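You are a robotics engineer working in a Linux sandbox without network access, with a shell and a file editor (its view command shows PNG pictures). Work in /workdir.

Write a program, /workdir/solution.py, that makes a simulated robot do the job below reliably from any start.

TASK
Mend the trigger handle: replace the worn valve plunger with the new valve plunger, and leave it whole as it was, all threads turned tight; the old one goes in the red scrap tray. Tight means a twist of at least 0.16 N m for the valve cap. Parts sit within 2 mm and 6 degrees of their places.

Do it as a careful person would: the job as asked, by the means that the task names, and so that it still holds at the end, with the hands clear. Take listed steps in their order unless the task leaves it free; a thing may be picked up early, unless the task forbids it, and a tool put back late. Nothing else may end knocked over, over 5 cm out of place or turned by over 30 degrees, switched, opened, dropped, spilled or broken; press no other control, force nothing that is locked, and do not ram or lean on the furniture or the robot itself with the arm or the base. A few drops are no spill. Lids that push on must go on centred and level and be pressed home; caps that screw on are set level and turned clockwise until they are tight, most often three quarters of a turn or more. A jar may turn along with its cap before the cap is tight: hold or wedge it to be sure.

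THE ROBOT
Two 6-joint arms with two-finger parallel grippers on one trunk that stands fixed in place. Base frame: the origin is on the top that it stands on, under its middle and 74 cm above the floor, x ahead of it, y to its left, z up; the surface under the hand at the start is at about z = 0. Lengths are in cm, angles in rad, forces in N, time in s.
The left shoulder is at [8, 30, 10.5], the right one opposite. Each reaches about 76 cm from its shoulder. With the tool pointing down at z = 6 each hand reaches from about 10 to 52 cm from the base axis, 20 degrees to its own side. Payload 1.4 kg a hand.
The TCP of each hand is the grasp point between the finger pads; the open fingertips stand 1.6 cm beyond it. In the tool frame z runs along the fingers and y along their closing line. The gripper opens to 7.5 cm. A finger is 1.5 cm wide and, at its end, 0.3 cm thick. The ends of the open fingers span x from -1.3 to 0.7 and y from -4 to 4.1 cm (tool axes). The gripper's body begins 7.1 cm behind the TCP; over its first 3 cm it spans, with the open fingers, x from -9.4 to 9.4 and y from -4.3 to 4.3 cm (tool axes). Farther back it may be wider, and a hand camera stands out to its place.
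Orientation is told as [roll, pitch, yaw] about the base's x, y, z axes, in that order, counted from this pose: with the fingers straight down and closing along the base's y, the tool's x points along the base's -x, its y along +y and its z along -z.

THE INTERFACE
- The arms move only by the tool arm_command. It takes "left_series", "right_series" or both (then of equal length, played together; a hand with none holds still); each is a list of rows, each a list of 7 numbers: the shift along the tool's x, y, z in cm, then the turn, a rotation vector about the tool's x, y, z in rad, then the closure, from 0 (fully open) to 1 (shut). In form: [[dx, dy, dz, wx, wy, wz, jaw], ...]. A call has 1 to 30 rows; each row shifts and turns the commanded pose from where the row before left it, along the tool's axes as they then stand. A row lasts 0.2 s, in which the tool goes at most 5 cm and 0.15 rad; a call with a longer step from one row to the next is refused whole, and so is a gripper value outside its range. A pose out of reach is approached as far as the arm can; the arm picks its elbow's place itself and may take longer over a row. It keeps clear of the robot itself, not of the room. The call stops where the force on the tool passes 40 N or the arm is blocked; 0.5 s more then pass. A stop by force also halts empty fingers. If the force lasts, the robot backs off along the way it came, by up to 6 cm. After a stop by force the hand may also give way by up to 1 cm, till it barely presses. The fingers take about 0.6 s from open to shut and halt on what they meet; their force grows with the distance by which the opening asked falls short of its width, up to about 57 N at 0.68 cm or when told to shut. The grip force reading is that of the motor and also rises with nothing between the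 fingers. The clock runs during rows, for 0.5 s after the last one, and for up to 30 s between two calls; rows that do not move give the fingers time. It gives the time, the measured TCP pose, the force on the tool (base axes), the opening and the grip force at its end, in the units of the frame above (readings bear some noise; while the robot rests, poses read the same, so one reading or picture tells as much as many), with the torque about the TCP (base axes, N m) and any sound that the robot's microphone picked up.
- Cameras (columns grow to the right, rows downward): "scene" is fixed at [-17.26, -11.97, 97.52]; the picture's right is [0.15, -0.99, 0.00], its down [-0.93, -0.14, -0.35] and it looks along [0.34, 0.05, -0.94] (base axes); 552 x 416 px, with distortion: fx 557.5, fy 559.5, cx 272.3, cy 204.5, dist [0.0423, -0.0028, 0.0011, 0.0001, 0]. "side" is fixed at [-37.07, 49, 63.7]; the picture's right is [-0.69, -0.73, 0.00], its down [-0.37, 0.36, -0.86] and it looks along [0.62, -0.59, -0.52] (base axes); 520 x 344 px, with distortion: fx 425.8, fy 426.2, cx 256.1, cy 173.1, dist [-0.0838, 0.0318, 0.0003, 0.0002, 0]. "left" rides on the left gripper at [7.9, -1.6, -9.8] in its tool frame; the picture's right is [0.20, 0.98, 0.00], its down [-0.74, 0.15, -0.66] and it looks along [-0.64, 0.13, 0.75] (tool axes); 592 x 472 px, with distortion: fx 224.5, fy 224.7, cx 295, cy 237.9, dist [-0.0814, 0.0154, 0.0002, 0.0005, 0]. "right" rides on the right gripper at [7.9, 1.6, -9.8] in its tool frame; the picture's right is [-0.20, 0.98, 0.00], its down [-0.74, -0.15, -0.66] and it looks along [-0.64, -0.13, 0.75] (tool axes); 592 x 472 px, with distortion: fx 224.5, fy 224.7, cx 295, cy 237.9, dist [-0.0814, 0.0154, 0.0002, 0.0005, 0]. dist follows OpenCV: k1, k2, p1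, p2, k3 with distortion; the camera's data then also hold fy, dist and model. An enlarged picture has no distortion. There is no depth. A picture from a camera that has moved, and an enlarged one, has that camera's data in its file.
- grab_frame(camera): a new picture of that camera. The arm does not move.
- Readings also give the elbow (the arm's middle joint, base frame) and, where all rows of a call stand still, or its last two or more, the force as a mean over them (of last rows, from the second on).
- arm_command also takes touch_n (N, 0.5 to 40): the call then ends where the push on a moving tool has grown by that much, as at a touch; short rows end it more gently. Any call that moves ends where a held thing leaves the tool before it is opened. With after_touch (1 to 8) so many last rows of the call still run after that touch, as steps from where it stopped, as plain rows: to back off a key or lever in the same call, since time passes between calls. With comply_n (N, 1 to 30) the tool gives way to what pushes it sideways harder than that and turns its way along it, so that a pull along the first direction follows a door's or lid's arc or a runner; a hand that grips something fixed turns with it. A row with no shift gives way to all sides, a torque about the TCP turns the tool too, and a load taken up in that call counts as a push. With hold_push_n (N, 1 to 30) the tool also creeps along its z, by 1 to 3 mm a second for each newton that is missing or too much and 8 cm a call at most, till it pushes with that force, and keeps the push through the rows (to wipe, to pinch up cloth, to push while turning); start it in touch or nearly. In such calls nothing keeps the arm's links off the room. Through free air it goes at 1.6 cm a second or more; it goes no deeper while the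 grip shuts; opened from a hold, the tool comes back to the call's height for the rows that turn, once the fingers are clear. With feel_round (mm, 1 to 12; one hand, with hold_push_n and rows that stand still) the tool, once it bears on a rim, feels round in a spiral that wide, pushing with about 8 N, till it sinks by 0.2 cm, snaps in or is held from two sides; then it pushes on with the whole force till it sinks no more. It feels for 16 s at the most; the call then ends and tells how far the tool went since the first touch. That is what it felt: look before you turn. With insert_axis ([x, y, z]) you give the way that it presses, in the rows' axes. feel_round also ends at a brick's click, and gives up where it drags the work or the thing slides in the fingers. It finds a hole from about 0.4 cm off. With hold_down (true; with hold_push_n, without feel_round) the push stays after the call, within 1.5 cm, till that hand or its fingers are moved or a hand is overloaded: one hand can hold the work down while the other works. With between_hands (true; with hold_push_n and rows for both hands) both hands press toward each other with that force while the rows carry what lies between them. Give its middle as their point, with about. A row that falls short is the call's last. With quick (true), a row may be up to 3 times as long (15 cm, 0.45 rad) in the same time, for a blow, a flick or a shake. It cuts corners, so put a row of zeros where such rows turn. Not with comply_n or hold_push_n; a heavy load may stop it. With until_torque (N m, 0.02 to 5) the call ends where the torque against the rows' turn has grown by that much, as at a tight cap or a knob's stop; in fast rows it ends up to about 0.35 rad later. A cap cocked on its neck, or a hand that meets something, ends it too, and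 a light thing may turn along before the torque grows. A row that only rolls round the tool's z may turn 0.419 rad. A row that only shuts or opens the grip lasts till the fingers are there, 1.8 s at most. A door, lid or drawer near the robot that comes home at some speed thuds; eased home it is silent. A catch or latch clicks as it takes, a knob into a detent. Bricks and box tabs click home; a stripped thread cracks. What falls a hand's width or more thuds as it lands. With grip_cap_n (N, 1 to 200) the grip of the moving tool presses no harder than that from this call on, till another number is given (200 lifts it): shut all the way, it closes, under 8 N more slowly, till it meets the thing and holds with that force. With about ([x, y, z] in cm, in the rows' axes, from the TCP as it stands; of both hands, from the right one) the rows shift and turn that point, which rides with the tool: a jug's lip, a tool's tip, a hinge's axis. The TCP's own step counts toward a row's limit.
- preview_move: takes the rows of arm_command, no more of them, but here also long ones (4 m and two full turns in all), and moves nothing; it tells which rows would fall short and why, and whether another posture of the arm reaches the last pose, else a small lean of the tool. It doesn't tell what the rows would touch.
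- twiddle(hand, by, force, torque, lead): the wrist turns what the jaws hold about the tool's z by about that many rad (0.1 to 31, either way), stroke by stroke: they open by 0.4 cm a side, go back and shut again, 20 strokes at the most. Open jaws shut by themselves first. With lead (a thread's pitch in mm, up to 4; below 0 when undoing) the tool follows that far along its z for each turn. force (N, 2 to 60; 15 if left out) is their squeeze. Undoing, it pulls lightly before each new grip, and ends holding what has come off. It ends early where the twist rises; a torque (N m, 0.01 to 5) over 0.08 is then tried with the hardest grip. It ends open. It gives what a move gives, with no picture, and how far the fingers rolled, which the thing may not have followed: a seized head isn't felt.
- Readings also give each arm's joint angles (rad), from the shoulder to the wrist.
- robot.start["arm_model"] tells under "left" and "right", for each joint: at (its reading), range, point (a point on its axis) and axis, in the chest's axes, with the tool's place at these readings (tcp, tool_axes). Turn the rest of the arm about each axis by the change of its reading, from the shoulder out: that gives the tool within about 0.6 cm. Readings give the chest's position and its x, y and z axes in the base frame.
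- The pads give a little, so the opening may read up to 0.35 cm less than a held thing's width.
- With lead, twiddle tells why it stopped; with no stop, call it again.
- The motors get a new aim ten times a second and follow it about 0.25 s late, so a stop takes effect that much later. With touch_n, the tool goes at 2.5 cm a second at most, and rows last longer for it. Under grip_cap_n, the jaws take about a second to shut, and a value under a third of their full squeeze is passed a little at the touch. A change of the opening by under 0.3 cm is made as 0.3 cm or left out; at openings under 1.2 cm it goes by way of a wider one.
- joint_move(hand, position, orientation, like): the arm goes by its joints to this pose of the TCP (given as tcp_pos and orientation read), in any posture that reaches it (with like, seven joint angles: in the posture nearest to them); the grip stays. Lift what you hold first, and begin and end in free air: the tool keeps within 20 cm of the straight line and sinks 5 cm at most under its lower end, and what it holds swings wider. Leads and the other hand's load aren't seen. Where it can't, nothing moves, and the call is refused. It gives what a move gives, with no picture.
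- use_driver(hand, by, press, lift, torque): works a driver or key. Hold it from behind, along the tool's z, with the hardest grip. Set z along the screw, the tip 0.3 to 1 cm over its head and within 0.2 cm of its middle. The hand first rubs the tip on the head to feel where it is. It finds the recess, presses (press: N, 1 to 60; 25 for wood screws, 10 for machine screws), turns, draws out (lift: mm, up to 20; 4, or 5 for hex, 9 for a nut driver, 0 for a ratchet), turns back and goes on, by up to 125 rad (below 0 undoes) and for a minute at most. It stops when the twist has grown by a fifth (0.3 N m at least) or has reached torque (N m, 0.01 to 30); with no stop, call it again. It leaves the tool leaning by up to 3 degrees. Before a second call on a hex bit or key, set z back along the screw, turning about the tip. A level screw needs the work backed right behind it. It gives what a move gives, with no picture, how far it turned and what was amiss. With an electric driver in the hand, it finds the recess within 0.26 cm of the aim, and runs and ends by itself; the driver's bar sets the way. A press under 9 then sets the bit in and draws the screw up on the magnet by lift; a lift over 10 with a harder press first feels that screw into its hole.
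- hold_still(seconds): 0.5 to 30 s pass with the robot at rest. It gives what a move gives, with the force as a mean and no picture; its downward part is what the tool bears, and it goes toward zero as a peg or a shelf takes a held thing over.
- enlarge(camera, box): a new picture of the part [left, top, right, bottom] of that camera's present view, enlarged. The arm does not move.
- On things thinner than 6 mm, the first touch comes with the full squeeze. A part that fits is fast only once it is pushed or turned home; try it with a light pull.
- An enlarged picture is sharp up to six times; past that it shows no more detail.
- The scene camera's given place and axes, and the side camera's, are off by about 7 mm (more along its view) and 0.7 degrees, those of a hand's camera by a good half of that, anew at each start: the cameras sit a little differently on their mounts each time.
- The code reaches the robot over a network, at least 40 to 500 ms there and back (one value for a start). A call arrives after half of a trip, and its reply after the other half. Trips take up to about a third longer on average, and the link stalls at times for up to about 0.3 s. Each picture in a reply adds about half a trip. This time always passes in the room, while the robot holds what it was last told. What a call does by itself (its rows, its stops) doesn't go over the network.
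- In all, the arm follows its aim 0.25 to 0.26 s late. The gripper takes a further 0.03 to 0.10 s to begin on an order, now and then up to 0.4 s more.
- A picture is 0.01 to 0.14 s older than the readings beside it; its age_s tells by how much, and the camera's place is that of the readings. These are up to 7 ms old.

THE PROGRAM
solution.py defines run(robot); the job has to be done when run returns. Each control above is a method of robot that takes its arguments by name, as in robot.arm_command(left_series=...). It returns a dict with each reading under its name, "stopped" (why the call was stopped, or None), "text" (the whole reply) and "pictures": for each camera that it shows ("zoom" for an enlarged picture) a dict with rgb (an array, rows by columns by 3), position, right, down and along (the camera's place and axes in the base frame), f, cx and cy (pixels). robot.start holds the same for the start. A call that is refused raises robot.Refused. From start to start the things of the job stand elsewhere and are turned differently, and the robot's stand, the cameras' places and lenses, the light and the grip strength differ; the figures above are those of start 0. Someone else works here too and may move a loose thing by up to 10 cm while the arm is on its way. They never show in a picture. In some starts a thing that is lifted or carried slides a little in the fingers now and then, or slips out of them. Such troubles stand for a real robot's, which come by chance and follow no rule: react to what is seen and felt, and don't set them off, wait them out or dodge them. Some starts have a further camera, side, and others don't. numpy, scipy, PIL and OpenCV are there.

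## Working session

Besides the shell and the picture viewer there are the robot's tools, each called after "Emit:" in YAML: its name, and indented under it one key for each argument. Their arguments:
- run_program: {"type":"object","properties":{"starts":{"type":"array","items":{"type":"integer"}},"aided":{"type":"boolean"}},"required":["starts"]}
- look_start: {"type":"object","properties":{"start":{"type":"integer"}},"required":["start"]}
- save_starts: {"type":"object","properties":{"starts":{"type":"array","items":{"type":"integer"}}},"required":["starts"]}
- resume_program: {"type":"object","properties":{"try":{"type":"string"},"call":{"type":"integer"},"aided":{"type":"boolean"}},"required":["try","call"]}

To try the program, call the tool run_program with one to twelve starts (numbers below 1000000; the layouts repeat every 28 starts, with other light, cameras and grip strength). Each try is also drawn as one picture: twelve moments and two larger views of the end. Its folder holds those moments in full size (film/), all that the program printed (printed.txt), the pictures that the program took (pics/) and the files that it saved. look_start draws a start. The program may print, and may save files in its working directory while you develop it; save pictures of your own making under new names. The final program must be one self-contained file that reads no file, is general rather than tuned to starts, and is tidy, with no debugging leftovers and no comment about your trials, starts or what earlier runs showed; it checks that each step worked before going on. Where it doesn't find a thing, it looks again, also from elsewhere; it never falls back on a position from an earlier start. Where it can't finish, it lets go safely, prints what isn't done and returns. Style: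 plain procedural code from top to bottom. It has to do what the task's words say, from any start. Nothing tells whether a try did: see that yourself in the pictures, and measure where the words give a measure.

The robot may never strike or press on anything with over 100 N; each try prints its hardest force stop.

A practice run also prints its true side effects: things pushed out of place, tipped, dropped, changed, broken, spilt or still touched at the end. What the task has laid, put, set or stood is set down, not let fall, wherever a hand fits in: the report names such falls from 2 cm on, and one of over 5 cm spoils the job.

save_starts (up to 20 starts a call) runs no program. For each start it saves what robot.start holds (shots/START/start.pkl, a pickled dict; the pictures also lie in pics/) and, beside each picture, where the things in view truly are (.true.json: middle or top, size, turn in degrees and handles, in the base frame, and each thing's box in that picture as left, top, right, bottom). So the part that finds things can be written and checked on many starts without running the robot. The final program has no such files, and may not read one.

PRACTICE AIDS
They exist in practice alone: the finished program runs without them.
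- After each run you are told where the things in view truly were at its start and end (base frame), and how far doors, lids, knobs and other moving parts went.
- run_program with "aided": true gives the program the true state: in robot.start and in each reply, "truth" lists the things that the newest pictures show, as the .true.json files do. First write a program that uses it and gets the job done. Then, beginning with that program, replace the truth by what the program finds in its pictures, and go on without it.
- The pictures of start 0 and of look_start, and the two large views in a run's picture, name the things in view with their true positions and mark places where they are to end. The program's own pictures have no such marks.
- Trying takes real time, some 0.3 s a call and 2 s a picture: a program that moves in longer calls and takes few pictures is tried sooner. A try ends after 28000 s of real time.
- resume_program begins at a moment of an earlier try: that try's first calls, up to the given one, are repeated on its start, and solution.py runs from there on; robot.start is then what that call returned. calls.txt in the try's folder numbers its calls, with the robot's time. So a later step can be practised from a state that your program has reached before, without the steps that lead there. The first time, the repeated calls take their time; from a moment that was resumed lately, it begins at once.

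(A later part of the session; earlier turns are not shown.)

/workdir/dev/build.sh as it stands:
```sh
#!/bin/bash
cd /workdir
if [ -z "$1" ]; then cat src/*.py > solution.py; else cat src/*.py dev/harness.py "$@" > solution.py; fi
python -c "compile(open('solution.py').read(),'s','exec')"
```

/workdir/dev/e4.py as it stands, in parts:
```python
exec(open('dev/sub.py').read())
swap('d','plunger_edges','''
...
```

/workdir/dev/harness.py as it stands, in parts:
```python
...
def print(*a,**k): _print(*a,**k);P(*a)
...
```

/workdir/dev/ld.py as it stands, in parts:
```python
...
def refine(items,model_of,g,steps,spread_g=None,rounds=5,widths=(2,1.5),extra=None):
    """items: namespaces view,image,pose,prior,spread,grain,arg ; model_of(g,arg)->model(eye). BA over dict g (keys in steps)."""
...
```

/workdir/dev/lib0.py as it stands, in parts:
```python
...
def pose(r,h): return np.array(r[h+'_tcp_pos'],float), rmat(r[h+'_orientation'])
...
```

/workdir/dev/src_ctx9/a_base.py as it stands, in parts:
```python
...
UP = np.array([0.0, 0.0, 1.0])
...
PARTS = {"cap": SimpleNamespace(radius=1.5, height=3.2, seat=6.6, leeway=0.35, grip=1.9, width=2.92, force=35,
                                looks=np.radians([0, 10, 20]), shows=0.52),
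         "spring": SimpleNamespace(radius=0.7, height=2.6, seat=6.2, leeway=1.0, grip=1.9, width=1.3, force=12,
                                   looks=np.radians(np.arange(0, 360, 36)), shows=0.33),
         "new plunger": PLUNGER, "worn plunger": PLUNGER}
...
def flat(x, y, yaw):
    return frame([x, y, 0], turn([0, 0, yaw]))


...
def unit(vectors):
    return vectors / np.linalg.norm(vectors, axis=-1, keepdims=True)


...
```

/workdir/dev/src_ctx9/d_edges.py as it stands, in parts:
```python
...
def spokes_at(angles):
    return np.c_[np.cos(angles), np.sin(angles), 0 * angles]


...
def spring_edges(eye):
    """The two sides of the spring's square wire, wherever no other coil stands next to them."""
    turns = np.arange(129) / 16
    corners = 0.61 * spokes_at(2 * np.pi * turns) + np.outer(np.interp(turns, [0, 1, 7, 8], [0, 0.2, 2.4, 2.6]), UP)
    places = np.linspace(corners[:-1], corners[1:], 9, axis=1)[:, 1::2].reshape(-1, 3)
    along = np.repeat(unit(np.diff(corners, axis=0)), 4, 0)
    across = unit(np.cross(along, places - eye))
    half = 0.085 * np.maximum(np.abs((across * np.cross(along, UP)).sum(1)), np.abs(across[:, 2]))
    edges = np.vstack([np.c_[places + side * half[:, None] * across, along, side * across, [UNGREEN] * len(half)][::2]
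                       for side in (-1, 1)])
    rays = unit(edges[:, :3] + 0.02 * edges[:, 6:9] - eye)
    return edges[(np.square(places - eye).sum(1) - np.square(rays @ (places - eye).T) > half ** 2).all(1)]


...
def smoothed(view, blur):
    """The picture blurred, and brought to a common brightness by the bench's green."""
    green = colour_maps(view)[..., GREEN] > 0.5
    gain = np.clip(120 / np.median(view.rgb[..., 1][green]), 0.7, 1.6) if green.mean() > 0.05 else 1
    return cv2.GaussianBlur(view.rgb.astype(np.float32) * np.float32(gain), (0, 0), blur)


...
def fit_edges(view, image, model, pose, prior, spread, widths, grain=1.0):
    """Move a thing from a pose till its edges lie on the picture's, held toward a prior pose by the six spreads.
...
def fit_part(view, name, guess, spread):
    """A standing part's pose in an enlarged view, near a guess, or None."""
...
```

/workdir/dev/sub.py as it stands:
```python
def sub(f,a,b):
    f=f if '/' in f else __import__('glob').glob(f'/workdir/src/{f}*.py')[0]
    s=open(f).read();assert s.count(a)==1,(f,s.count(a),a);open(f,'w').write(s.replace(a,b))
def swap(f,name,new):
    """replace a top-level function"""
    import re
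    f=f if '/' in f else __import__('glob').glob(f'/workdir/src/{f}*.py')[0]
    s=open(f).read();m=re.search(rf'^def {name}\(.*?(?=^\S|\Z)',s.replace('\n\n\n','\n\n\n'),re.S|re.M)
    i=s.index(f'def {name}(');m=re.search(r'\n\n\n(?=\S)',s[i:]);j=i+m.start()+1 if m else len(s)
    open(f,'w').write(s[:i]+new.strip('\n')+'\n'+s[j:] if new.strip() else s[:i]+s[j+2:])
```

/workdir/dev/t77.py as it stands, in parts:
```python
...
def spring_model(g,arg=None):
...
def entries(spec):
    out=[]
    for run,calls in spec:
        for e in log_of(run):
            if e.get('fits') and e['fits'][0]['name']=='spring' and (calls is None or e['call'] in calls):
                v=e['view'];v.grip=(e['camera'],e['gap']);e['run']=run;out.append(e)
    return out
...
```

View /workdir/dev/m.png

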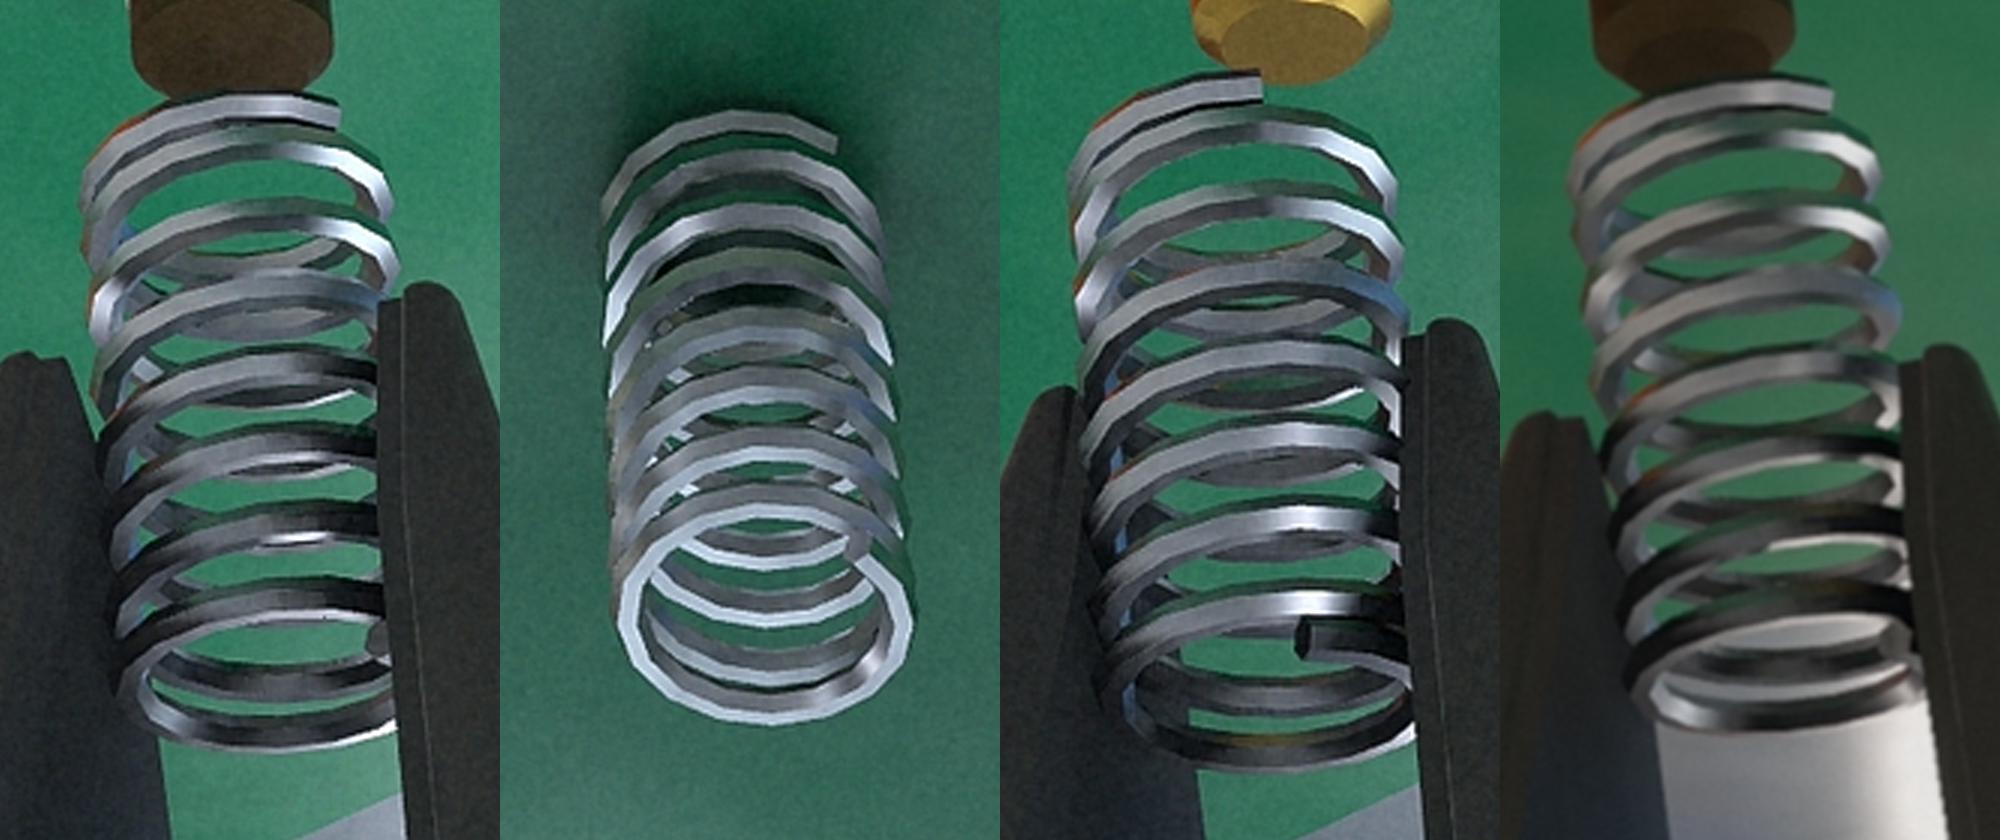

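```bash
cd /workdir && cat > dev/t78.py <<'E'
__name__='x';exec(open('/workdir/dev/t77.py').read())
E=entries((('033_start852',None),('033_start1160',None),('033_start1104',None),('033_start873',None),('033_start1181',None)))
print(len(E))
g=dict(r=.61,t1=1,t2=7,z0=.085,z1=.26,z2=2.34,z3=2.515,h=.085)
items=[]
for e in E:
    f=e['fits'][0];v=e['view'];spring_edges=spring_model(g);PARTS['spring'].shows=0
    guess=f['guess'];fit=fit_part(v,'spring',guess,np.maximum(f['spread'],[.3,.07,.3,.01,.02]))
    t=e['truth'].get('valve spring')
    print(e['run'][9:],e['call'],f"old {f['fit'].share if f['fit'] else 0:.2f}",f['fit'].pose[:3,3] if f['fit'] else '',f"new {fit.share:.2f}" if fit else None,fit.pose[:3,3] if fit else '',t and (t['centre'][:2],t['foot_top_z'][0]),flush=True)
    if fit:
        best=None
        for roll in np.radians(np.arange(0,360,12)):
            p=fit.pose@flat(0,0,roll);sp=np.array([.3,.3,.3,.03,.03,.2]);ff=fit_edges(v,smoothed(v,1.0),spring_model(g),p,p,sp,(3,2),1.3)
            if best is None or ff.fitting>best.fitting: best=ff
        items.append(SimpleNamespace(view=v,image=smoothed(v,1.0),pose=best.pose,prior=best.pose,spread=np.array([.3,.3,.3,.03,.03,.2]),grain=1.3,arg=None,least=.5))
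pickle.dump(items,open('dev/spring_items.pkl','wb'))
refine(items,spring_model,g,dict(r=.003,z1=.05,z2=.05,z3=.1,h=.02,t1=.1,t2=.1),rounds=5)
E
time python dev/t78.py
```

```text
44
852 184 old 0.62 [ 39.77 -24.39   8.98] new 0.66 [ 39.23 -24.36   9.27] ([39.3, -24.4], 9.0)
852 187 old 0.43 [16.23 -7.75  5.34] new 0.50 [16.14 -8.3   5.66] ([16.0, -8.6], 4.9)
852 188 old 0.46 [16.23 -7.74  5.34] new 0.54 [16.14 -8.3   5.66] ([16.0, -8.6], 4.8)
852 196 old 0.44 [16.01 -8.05  0.38] new 0.44 [15.97 -8.27  0.61] ([15.8, -8.9], 0.0)
852 262 old 0.43 [16.1  -8.05  0.34] new 0.39 [15.97 -8.27  0.61] ([15.8, -8.9], 0.0)
852 264 old 0.41 [16.16 -8.06  0.4 ] new 0.43 [15.92 -8.5   0.73] ([15.8, -8.9], 0.0)
852 269 old 0.44 [16.05 -8.06  5.72] new 0.48 [15.82 -8.44  5.94] ([15.6, -8.7], 5.1)
852 270 old 0.47 [16.07 -8.03  5.7 ] new 0.52 [15.83 -8.43  5.94] ([15.6, -8.8], 5.2)
852 272 old 0.50 [ 39.02 -24.66   9.37] new 0.60 [ 38.52 -24.63   9.68] ([38.5, -24.7], 9.5)
852 273 old 0.52 [ 39.04 -24.67   9.4 ] new 0.58 [ 38.52 -24.64   9.67] ([38.6, -24.7], 9.5)
1160 147 old 0.56 [ 39.86 -24.4    9.01] new 0.55 [ 39.34 -24.41   9.18] ([39.2, -24.3], 8.9)
1160 150 old 0.48 [37.8  -9.73  5.35] new 0.56 [37.42 -9.2   5.62] ([37.2, -9.1], 5.2)
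1160 151 old 0.52 [37.81 -9.75  5.3 ] new 0.61 [37.42 -9.2   5.62] ([37.2, -9.1], 5.2)
1160 163 old 0.52 [37.62 -9.96  0.22] new 0.48 [37.34 -9.58  0.56] ([37.2, -9.6], 0.0)
1160 227 old 0.68 [37.21 -9.54  0.18] new 0.56 [37.18 -9.62  0.37] ([37.2, -9.6], 0.0)
1160 229 old 0.66 [37.33 -9.35  0.27] new 0.67 [37.31 -9.4   0.31] ([37.2, -9.6], 0.0)
1160 239 old 0.66 [37.23 -9.45  5.35] new 0.73 [37.2  -9.54  5.49] ([37.1, -9.5], 4.9)
1160 241 old 0.00  None  ([38.9, -24.6], 9.5)
1160 242 old 0.44 [ 38.91 -24.45   9.17] None  ([38.9, -24.6], 9.4)
1104 182 old 0.58 [ 39.79 -24.42   9.55] new 0.60 [ 39.22 -24.42   9.8 ] ([39.3, -24.4], 9.4)
1104 185 old 0.43 [33.63 -7.84  5.09] new 0.45 [33.36 -7.5   5.33] ([33.4, -7.6], 4.8)
1104 186 old 0.47 [33.65 -7.86  5.11] new 0.48 [33.36 -7.5   5.33] ([33.4, -7.6], 4.8)
1104 196 old 0.00  new 0.34 [33.94 -7.74  0.49] ([33.7, -7.8], 0.0)
1104 198 old 0.56 [33.54 -7.67  0.28] new 0.62 [33.45 -7.72  0.46] ([33.7, -7.8], 0.0)
1104 262 old 0.60 [33.65 -7.46  0.22] new 0.53 [33.59 -7.54  0.34] ([33.7, -7.8], 0.0)
1104 264 old 0.65 [33.69 -7.45  0.31] new 0.58 [33.61 -7.57  0.47] ([33.7, -7.8], 0.0)
1104 269 old 0.79 [33.8  -7.43  5.41] new 0.72 [33.71 -7.58  5.62] ([33.7, -7.7], 4.9)
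1104 271 old 0.62 [ 39.23 -24.38   9.25] new 0.64 [ 39.2  -24.59   9.48] ([39.3, -24.4], 9.1)
873 91 old 0.51 [14.61 20.16  9.1 ] new 0.55 [14.51 20.22  9.28] ([14.6, 20.0], 9.1)
873 94 old 0.80 [24.05  6.04  5.22] new 0.78 [23.93  6.14  5.45] ([24.1, 6.2], 5.1)
873 104 old 0.63 [23.98  5.98  0.04] new 0.58 [24.03  5.91 -0.12] ([24.1, 6.2], 0.0)
873 233 old 0.38 [23.94  5.99  0.01] new 0.71 [23.95  6.    0.23] ([24.1, 6.2], 0.0)
873 235 old 0.70 [23.99  6.    0.11] new 0.76 [23.9   6.08  0.26] ([24.1, 6.2], 0.0)
873 241 old 0.76 [24.29  6.1   5.15] new 0.82 [24.15  6.2   5.39] ([24.3, 6.1], 4.9)
873 243 old 0.58 [14.34 19.99  9.17] new 0.57 [14.2  20.05  9.35] ([14.3, 19.9], 9.2)
1181 107 old 0.36 [14.57 20.09  8.96] new 0.41 [14.43 20.14  9.26] ([14.6, 20.0], 9.1)
1181 108 old 0.41 [14.54 20.1   9.13] new 0.43 [14.43 20.15  9.27] ([14.6, 20.0], 9.2)
1181 112 old 0.75 [24.27  5.85  5.31] new 0.84 [24.13  5.94  5.5 ] ([24.3, 6.1], 5.1)
1181 123 old 0.66 [24.16  6.06  0.17] new 0.62 [24.17  6.04  0.19] ([24.1, 6.2], 0.0)
1181 219 old 0.64 [24.18  6.02  0.11] new 0.70 [24.12  6.07  0.2 ] ([24.1, 6.2], 0.0)
1181 221 old 0.58 [24.12  5.98  0.14] new 0.62 [24.02  6.06  0.29] ([24.1, 6.2], 0.0)
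1181 227 old 0.81 [24.22  6.23  5.07] new 0.83 [24.09  6.33  5.28] ([24.2, 6.3], 4.8)
1181 229 old 0.44 [14.33 19.94  9.33] new 0.47 [14.19 19.99  9.46] ([14.3, 19.9], 9.2)
1181 230 old 0.48 [14.34 19.93  9.28] new 0.47 [14.21 19.98  9.43] ([14.3, 19.9], 9.2)
0 33 0.623 maxstep 0.031
1 32 0.614 maxstep 0.014
2 31 0.611 maxstep 0.029
3 30 0.607 maxstep 0.008
4 28 0.608 maxstep 0.006
{'r': 0.608, 't1': 1.083, 't2': 7.011, 'z0': 0.085, 'z1': 0.283, 'z2': 2.371, 'z3': 2.536, 'h': 0.079}
sd {'r': 0.002, 'z1': 0.005, 'z2': 0.007, 'z3': 0.007, 'h': 0.001, 't1': 0.011, 't2': 0.01}
real	1m33.855s
user	2m46.819s
sys	0m2.875s
```

```bash
cd /workdir && cat > dev/t79.py <<'E'
__name__='x';exec(open('/workdir/dev/t77.py').read())
runs=[d.split('/')[-2] for d in sorted(glob.glob('/workdir/runs/03[12]_*/log.pkl'))][int(sys.argv[1])::2]
G=[dict(r=.61,t1=1,t2=7,z0=0,z1=.2,z2=2.4,z3=2.6,h=.085),dict(r=.615,t1=1,t2=7,z0=.06,z1=.24,z2=2.36,z3=2.54,h=.08)]
PARTS['spring'].shows=0;R=[]
for run in runs:
    seen=set()
    for e in entries([(run,None)]):
        f=e['fits'][0];kind=e['tag'].split('/')[0]+('H' if e['held'] else 'B')
        if kind in seen or not f['fit']: continue
        seen.add(kind);row=[]
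        for g in G:
            spring_edges=spring_model(g);fit=fit_part(e['view'],'spring',f['guess'],f['spread'])
            ax=e['tool'][:3,0]*[1,1,0];ax=-unit(ax);d=(fit.pose-f['guess'])[:3,3] if fit else np.nan*UP
            row+=[fit.share if fit else 0,d@ax,d[2] if e['held'] else (fit.pose[2,3] if fit else np.nan)]
        R.append((kind,row))
pickle.dump(R,open(f'dev/R{sys.argv[1]}.pkl','wb'))
E
(OMP_NUM_THREADS=1 python dev/t79.py 0 & OMP_NUM_THREADS=1 python dev/t79.py 1; wait); python - <<'E'
import pickle,numpy as np
np.set_printoptions(precision=2,suppress=True,linewidth=200)
R=pickle.load(open('/workdir/dev/R0.pkl','rb'))+pickle.load(open('/workdir/dev/R1.pkl','rb'))
for k in sorted({k for k,_ in R}):
    A=np.array([r for kk,r in R if kk==k]);print(k,len(A),np.nanmedian(A,0),np.nanstd(A,0),A[:,[0,3]].min(0))
E
```

```text
insertH 17 [ 0.63  0.01 -0.    0.64 -0.06  0.07] [0.1  0.02 0.04 0.11 0.06 0.06] [0.34 0.31]
parkB 19 [ 0.61 -0.08 -0.    0.59 -0.13  0.05] [0.08 0.07 0.24 0.09 0.12 0.3 ] [0.44 0.39]
parkH 19 [ 0.71  0.02 -0.01  0.72 -0.05  0.09] [0.1  0.2  0.06 0.09 0.12 0.04] [0.5  0.52]
take_from_benchB 19 [ 0.62  0.04 -0.04  0.54 -0.01  0.09] [0.07 0.1  0.24 0.09 0.1  0.27] [0.4  0.36]
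take_from_benchH 17 [ 0.78  0.01  0.04  0.75 -0.05  0.13] [0.08 0.07 0.07 0.08 0.09 0.07] [0.49 0.46]
take_from_valveH 19 [ 0.6   0.11 -0.01  0.59  0.05  0.07] [0.12 0.15 0.05 0.12 0.07 0.06] [0.34 0.3 ]
```

```bash
cd /workdir && sed -i "s/^G=.*/G=[dict(r=.61,t1=1,t2=7,z0=.06,z1=.24,z2=2.36,z3=2.54,h=.085),dict(r=.61,t1=1,t2=7,z0=.04,z1=.22,z2=2.36,z3=2.54,h=.08)]/" dev/t79.py; (OMP_NUM_THREADS=1 python dev/t79.py 0 & OMP_NUM_THREADS=1 python dev/t79.py 1; wait); python - <<'E'
import pickle,numpy as np
np.set_printoptions(precision=2,suppress=True,linewidth=200)
R=pickle.load(open('/workdir/dev/R0.pkl','rb'))+pickle.load(open('/workdir/dev/R1.pkl','rb'))
for k in sorted({k for k,_ in R}):
    A=np.array([r for kk,r in R if kk==k]);print(k,len(A),np.nanmedian(A,0),np.nanstd(A,0),A[:,[0,3]].min(0))
E
```

```text
insertH 17 [ 0.64 -0.09  0.12  0.64 -0.08  0.11] [0.11 0.06 0.04 0.1  0.05 0.05] [0.32 0.3 ]
parkB 19 [ 0.61 -0.11  0.07  0.61 -0.17  0.16] [0.08 0.12 0.3  0.09 0.11 0.25] [0.41 0.4 ]
parkH 19 [ 0.73 -0.07  0.14  0.69 -0.07  0.12] [0.09 0.12 0.05 0.08 0.14 0.06] [0.54 0.52]
take_from_benchB 19 [ 0.64 -0.01  0.05  0.53 -0.06  0.16] [0.08 0.11 0.25 0.09 0.1  0.25] [0.36 0.37]
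take_from_benchH 17 [ 0.77 -0.08  0.21  0.73 -0.07  0.17] [0.09 0.09 0.06 0.09 0.08 0.06] [0.46 0.43]
take_from_valveH 19 [0.65 0.02 0.12 0.59 0.05 0.11] [0.13 0.07 0.05 0.12 0.09 0.05] [0.31 0.33]
```

```bash
cd /workdir && python - <<'E'
exec(open('dev/sub.py').read())
sub('d','''    """The two sides of the spring's square wire, wherever no other coil stands next to them."""
    turns = np.arange(129) / 16
    corners = 0.61 * spokes_at(2 * np.pi * turns) + np.outer(np.interp(turns, [0, 1, 7, 8], [0, 0.2, 2.4, 2.6]), UP)
''','''    """The two sides of the spring's wire, wherever no other coil stands next to them."""
    turns = np.arange(129) / 16
    heights = np.interp(turns, [0, 1, 7, 8], [0.06, 0.24, 2.36, 2.54])
    corners = 0.615 * spokes_at(2 * np.pi * turns) + np.outer(heights, UP)
''')
E
dev/build.sh dev/none.py; python -c "print([(n,n%28) for n in (1209,1244,1262,1295,1330,1361,1392,1421,1450,1487)])"
```

```text
[(1209, 5), (1244, 12), (1262, 2), (1295, 7), (1330, 14), (1361, 17), (1392, 20), (1421, 21), (1450, 22), (1487, 3)]
```

Emit:
run_program:
  starts: [1209,1244,1262,1295,1330,1361,1392,1421,1450,1487]

```text
start 1209: the program ran to its end; ended at 637 s after 333 calls; force stops 0; side effects: none; picture: runs/034_start1209/film.png
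truly, at the start (base frame, cm): new valve plunger middle [6.5, 3.6, 2.3], turned 17.0 degrees; valve cap middle [14.5, 20.0, 7.6], turned -90.0 degrees; red scrap tray top [9.2, 50.2, 0.4], turned -125.0 degrees; plain trigger housing middle [46.9, -30.9, 2.3], turned -91.0 degrees; leaflet middle [39.4, 33.0, 13.3], turned -75.0 degrees; returns bench stock tray middle [50.0, -31.0, 2.3], turned -89.0 degrees; plain trigger housing middle [53.1, -30.8, 2.3], turned -86.0 degrees; spares board middle [12.0, -3.5, 0.8], turned -90.0 degrees; red scrap tray middle [9.2, 50.2, 1.5], turned -125.0 degrees
truly, at the end (base frame, cm): new valve plunger middle [14.5, 20.0, 6.3], turned -178.0 degrees; valve spring middle [14.5, 19.9, 7.5], turned -85.0 degrees; valve cap middle [14.5, 20.0, 7.6], turned -70.0 degrees; worn valve plunger middle [8.6, 48.8, 2.7], turned 31.0 degrees; red scrap tray top [9.2, 50.2, 0.4], turned -125.0 degrees; plain trigger housing middle [46.9, -30.9, 2.3], turned -91.0 degrees; returns bench stock tray middle [50.0, -31.0, 2.3], turned -89.0 degrees; plain trigger housing middle [53.1, -30.8, 2.3], turned -86.0 degrees; spares board middle [12.0, -3.5, 0.8], turned -90.0 degrees; leaflet middle [39.4, 33.0, 13.3], turned -75.0 degrees; red scrap tray middle [9.2, 50.2, 1.5], turned -125.0 degrees

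start 1244: the program ran to its end; ended at 743 s after 358 calls; force stops 0; side effects: none; picture: runs/034_start1244/film.png
truly, at the start (base frame, cm): new valve plunger middle [8.0, -12.4, 2.3], turned 45.0 degrees; valve cap middle [39.2, -24.4, 7.6], turned 135.0 degrees; red scrap tray top [67.5, -37.4, 0.4], turned 108.0 degrees; leaflet middle [30.3, -47.5, 13.3], turned 121.0 degrees; spares board middle [24.4, -6.0, 0.8], turned 135.0 degrees; red scrap tray middle [67.5, -37.4, 1.5], turned 108.0 degrees
truly, at the end (base frame, cm): new valve plunger middle [65.4, -32.8, 2.2], turned -178.0 degrees; valve spring middle [30.1, -2.3, 1.3], turned 120.0 degrees; valve cap middle [22.2, -16.4, 1.6], turned -175.0 degrees; worn valve plunger middle [63.6, -33.9, 1.1], turned 57.0 degrees; red scrap tray top [67.5, -37.4, 0.4], turned 108.0 degrees; plain trigger housing middle [-19.7, -11.3, 2.3], turned 134.0 degrees; returns bench stock tray middle [-21.9, -13.4, 2.3], turned 137.0 degrees; plain trigger housing middle [-24.0, -15.7, 2.3], turned 139.0 degrees; spares board middle [24.4, -6.0, 0.8], turned 135.0 degrees; leaflet middle [31.0, -48.4, 13.3], turned 122.0 degrees
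Stopped: the new plunger was not found. Not done: put the new plunger in; put the spring back; screw the cap on tight.

start 1262: the program ran to its end; ended at 666 s after 310 calls; force stops 0; side effects: none; picture: runs/034_start1262/film.png
truly, at the start (base frame, cm): new valve plunger middle [15.2, 3.3, 2.3], turned -116.0 degrees; valve cap middle [14.5, 20.0, 7.6], turned -90.0 degrees; red scrap tray top [16.5, 47.9, 0.4], turned -104.0 degrees; plain trigger housing middle [46.9, -30.9, 2.3], turned -91.0 degrees; red scrap tray middle [16.5, 47.9, 1.5], turned -104.0 degrees; returns bench stock tray middle [50.0, -31.0, 2.3], turned -89.0 degrees; plain trigger housing middle [53.1, -30.8, 2.3], turned -86.0 degrees; leaflet middle [36.4, 27.1, 13.3], turned -85.0 degrees; spares board middle [12.0, -3.5, 0.8], turned -90.0 degrees
truly, at the end (base frame, cm): new valve plunger middle [14.5, 20.0, 6.3], turned -84.0 degrees; valve spring middle [14.5, 20.1, 7.5], turned -95.0 degrees; valve cap middle [14.5, 20.0, 7.6], turned -40.0 degrees; worn valve plunger middle [16.9, 48.5, 2.7], turned 7.0 degrees; red scrap tray top [16.5, 47.9, 0.4], turned -104.0 degrees; plain trigger housing middle [46.9, -30.9, 2.3], turned -91.0 degrees; returns bench stock tray middle [50.0, -31.0, 2.3], turned -89.0 degrees; plain trigger housing middle [53.1, -30.8, 2.3], turned -86.0 degrees; leaflet middle [36.4, 27.1, 13.3], turned -85.0 degrees; spares board middle [12.0, -3.5, 0.8], turned -90.0 degrees; red scrap tray middle [16.5, 47.9, 1.5], turned -104.0 degrees

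start 1295: the program ran to its end; ended at 7 s after 3 calls; force stops 0; side effects: none; picture: runs/034_start1295/film.png
truly, at the start (base frame, cm): new valve plunger middle [16.8, 0.3, 2.3], turned 95.0 degrees; valve cap middle [39.2, -24.4, 7.6], turned 135.0 degrees; red scrap tray top [58.3, -47.6, 0.4], turned 108.0 degrees; leaflet middle [25.2, -53.6, 13.3], turned 140.0 degrees; red scrap tray middle [58.3, -47.6, 1.5], turned 108.0 degrees; spares board middle [24.4, -6.0, 0.8], turned 135.0 degrees
truly, at the end (base frame, cm): new valve plunger middle [16.8, 0.3, 2.3], turned 95.0 degrees; valve cap middle [39.2, -24.4, 7.6], turned 135.0 degrees; red scrap tray top [58.3, -47.6, 0.4], turned 108.0 degrees; red scrap tray middle [58.3, -47.6, 1.5], turned 108.0 degrees; leaflet middle [25.2, -53.6, 13.3], turned 140.0 degrees; spares board middle [24.4, -6.0, 0.8], turned 135.0 degrees
Stopped: the hand's camera did not make out the handle. Not done: find the handle, the new plunger and the tray; take the cap off; take the spring out; put the worn plunger in the scrap tray; put the new plunger in; put the spring back; screw the cap on tight.

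start 1330: the program ran to its end; ended at 523 s after 299 calls; force stops 0; side effects: none; picture: runs/034_start1330/film.png
truly, at the start (base frame, cm): new valve plunger middle [19.2, 15.5, 2.3], turned 128.0 degrees; valve cap middle [14.5, 20.0, 7.6], turned -90.0 degrees; red scrap tray top [10.6, 48.9, 0.4], turned -61.0 degrees; plain trigger housing middle [46.9, -30.9, 2.3], turned -91.0 degrees; returns bench stock tray middle [50.0, -31.0, 2.3], turned -89.0 degrees; plain trigger housing middle [53.1, -30.8, 2.3], turned -86.0 degrees; leaflet middle [46.1, 21.7, 13.3], turned -73.0 degrees; red scrap tray middle [10.6, 48.9, 1.5], turned -61.0 degrees; spares board middle [12.0, -3.5, 0.8], turned -90.0 degrees
truly, at the end (base frame, cm): new valve plunger middle [14.5, 20.0, 6.3], turned 80.0 degrees; valve spring middle [14.5, 20.0, 7.5], turned -72.0 degrees; valve cap middle [14.5, 20.0, 7.6], turned -43.0 degrees; worn valve plunger middle [10.5, 48.7, 2.7], turned 35.0 degrees; red scrap tray top [10.6, 48.9, 0.4], turned -61.0 degrees; plain trigger housing middle [46.9, -30.9, 2.3], turned -91.0 degrees; returns bench stock tray middle [50.0, -31.0, 2.3], turned -89.0 degrees; plain trigger housing middle [53.1, -30.8, 2.3], turned -86.0 degrees; spares board middle [12.0, -3.5, 0.8], turned -90.0 degrees; leaflet middle [46.1, 21.7, 13.3], turned -73.0 degrees; red scrap tray middle [10.6, 48.9, 1.5], turned -61.0 degrees

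start 1361: the program ran to its end; ended at 528 s after 303 calls; force stops 0; side effects: none; picture: runs/034_start1361/film.png
truly, at the start (base frame, cm): new valve plunger middle [11.7, 3.7, 2.3], turned 92.0 degrees; valve cap middle [14.5, 20.0, 7.6], turned -90.0 degrees; red scrap tray top [17.4, 53.0, 0.4], turned -112.0 degrees; plain trigger housing middle [46.9, -30.9, 2.3], turned -91.0 degrees; returns bench stock tray middle [50.0, -31.0, 2.3], turned -89.0 degrees; plain trigger housing middle [53.1, -30.8, 2.3], turned -86.0 degrees; leaflet middle [46.7, 23.6, 13.3], turned -71.0 degrees; red scrap tray middle [17.4, 53.0, 1.5], turned -112.0 degrees; spares board middle [12.0, -3.5, 0.8], turned -90.0 degrees
truly, at the end (base frame, cm): new valve plunger middle [14.5, 20.0, 6.3], turned 108.0 degrees; valve spring middle [14.4, 20.0, 7.5], turned -49.0 degrees; valve cap middle [14.5, 20.0, 7.6], turned -51.0 degrees; worn valve plunger middle [17.5, 52.3, 2.7], turned 11.0 degrees; red scrap tray top [17.4, 53.0, 0.4], turned -112.0 degrees; plain trigger housing middle [46.9, -30.9, 2.3], turned -91.0 degrees; returns bench stock tray middle [50.0, -31.0, 2.3], turned -89.0 degrees; plain trigger housing middle [53.1, -30.8, 2.3], turned -86.0 degrees; spares board middle [12.0, -3.5, 0.8], turned -90.0 degrees; leaflet middle [46.7, 23.6, 13.3], turned -71.0 degrees; red scrap tray middle [17.4, 53.0, 1.5], turned -112.0 degrees

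start 1392: the program ran to its end; ended at 564 s after 315 calls; force stops 0; side effects: none; picture: runs/034_start1392/film.png
truly, at the start (base frame, cm): new valve plunger middle [22.2, -1.0, 2.3], turned 24.0 degrees; valve cap middle [14.5, 20.0, 7.6], turned -90.0 degrees; red scrap tray top [16.7, 48.6, 0.4], turned -62.0 degrees; plain trigger housing middle [46.9, -30.9, 2.3], turned -91.0 degrees; leaflet middle [40.2, 21.2, 13.3], turned -103.0 degrees; returns bench stock tray middle [50.0, -31.0, 2.3], turned -89.0 degrees; plain trigger housing middle [53.1, -30.8, 2.3], turned -86.0 degrees; red scrap tray middle [16.7, 48.6, 1.5], turned -62.0 degrees; spares board middle [12.0, -3.5, 0.8], turned -90.0 degrees
truly, at the end (base frame, cm): new valve plunger middle [14.5, 20.0, 6.3], turned 44.0 degrees; valve spring middle [14.5, 20.0, 7.5], turned -101.0 degrees; valve cap middle [14.5, 20.0, 7.6], turned -50.0 degrees; worn valve plunger middle [17.7, 48.1, 2.7], turned 3.0 degrees; red scrap tray top [16.7, 48.6, 0.4], turned -62.0 degrees; plain trigger housing middle [46.9, -30.9, 2.3], turned -91.0 degrees; returns bench stock tray middle [50.0, -31.0, 2.3], turned -89.0 degrees; plain trigger housing middle [53.1, -30.8, 2.3], turned -86.0 degrees; leaflet middle [40.2, 21.2, 13.3], turned -103.0 degrees; spares board middle [12.0, -3.5, 0.8], turned -90.0 degrees; red scrap tray middle [16.7, 48.6, 1.5], turned -62.0 degrees

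start 1421: the program ran to its end; ended at 512 s after 304 calls; force stops 0; side effects: none; picture: runs/034_start1421/film.png
truly, at the start (base frame, cm): new valve plunger middle [22.9, -57.6, 2.3], turned 10.0 degrees; valve cap middle [14.5, -20.0, 7.6], turned -90.0 degrees; red scrap tray top [14.6, 6.8, 0.4], turned -92.0 degrees; leaflet middle [45.6, -26.6, 13.3], turned -94.0 degrees; spares board middle [12.0, -43.5, 0.8], turned -90.0 degrees; red scrap tray middle [14.6, 6.8, 1.5], turned -92.0 degrees
truly, at the end (base frame, cm): new valve plunger middle [14.5, -20.0, 6.3], turned 114.0 degrees; valve spring middle [14.5, -20.0, 7.5], turned -110.0 degrees; valve cap middle [14.5, -20.0, 7.6], turned -52.0 degrees; worn valve plunger middle [13.9, 7.1, 2.7], turned -71.0 degrees; red scrap tray top [14.6, 6.8, 0.4], turned -92.0 degrees; spares board middle [12.0, -43.5, 0.8], turned -90.0 degrees; red scrap tray middle [14.6, 6.8, 1.5], turned -92.0 degrees; leaflet middle [45.6, -26.6, 13.3], turned -94.0 degrees

start 1450: the program ran to its end; ended at 515 s after 291 calls; force stops 0; side effects: none; picture: runs/034_start1450/film.png
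truly, at the start (base frame, cm): new valve plunger middle [22.1, 18.3, 2.3], turned 93.0 degrees; valve cap middle [14.5, 20.0, 7.6], turned -90.0 degrees; red scrap tray top [10.9, 48.0, 0.4], turned -99.0 degrees; leaflet middle [40.4, 25.1, 13.3], turned -90.0 degrees; plain trigger housing middle [46.9, -30.9, 2.3], turned -91.0 degrees; returns bench stock tray middle [50.0, -31.0, 2.3], turned -89.0 degrees; plain trigger housing middle [53.1, -30.8, 2.3], turned -86.0 degrees; red scrap tray middle [10.9, 48.0, 1.5], turned -99.0 degrees; spares board middle [12.0, -3.5, 0.8], turned -90.0 degrees
truly, at the end (base frame, cm): new valve plunger middle [14.5, 20.0, 6.3], turned 104.0 degrees; valve spring middle [14.5, 20.0, 7.5], turned -92.0 degrees; valve cap middle [14.5, 20.0, 7.6], turned -51.0 degrees; worn valve plunger middle [11.9, 48.7, 2.7], turned 19.0 degrees; red scrap tray top [10.9, 48.0, 0.4], turned -99.0 degrees; plain trigger housing middle [46.9, -30.9, 2.3], turned -91.0 degrees; returns bench stock tray middle [50.0, -31.0, 2.3], turned -89.0 degrees; plain trigger housing middle [53.1, -30.8, 2.3], turned -86.0 degrees; leaflet middle [40.4, 25.1, 13.3], turned -90.0 degrees; spares board middle [12.0, -3.5, 0.8], turned -90.0 degrees; red scrap tray middle [10.9, 48.0, 1.5], turned -99.0 degrees

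start 1487: the program ran to its end; ended at 566 s after 302 calls; force stops 0; side effects: none; picture: runs/034_start1487/film.png
truly, at the start (base frame, cm): new valve plunger middle [21.2, 13.1, 2.3], turned 76.0 degrees; valve cap middle [14.5, 20.0, 7.6], turned -90.0 degrees; red scrap tray top [13.1, 49.6, 0.4], turned -93.0 degrees; plain trigger housing middle [46.9, -30.9, 2.3], turned -91.0 degrees; leaflet middle [39.3, 29.5, 13.3], turned -97.0 degrees; returns bench stock tray middle [50.0, -31.0, 2.3], turned -89.0 degrees; plain trigger housing middle [53.1, -30.8, 2.3], turned -86.0 degrees; red scrap tray middle [13.1, 49.6, 1.5], turned -93.0 degrees; spares board middle [12.0, -3.5, 0.8], turned -90.0 degrees
truly, at the end (base frame, cm): new valve plunger middle [14.5, 20.0, 6.3], turned 108.0 degrees; valve spring middle [14.5, 20.1, 7.5], turned -91.0 degrees; valve cap middle [14.5, 20.0, 7.6], turned -39.0 degrees; worn valve plunger middle [13.5, 50.2, 2.7], turned 20.0 degrees; red scrap tray top [13.1, 49.6, 0.4], turned -93.0 degrees; plain trigger housing middle [46.9, -30.9, 2.3], turned -91.0 degrees; returns bench stock tray middle [50.0, -31.0, 2.3], turned -89.0 degrees; plain trigger housing middle [53.1, -30.8, 2.3], turned -86.0 degrees; leaflet middle [39.3, 29.5, 13.3], turned -97.0 degrees; spares board middle [12.0, -3.5, 0.8], turned -90.0 degrees; red scrap tray middle [13.1, 49.6, 1.5], turned -93.0 degrees
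```

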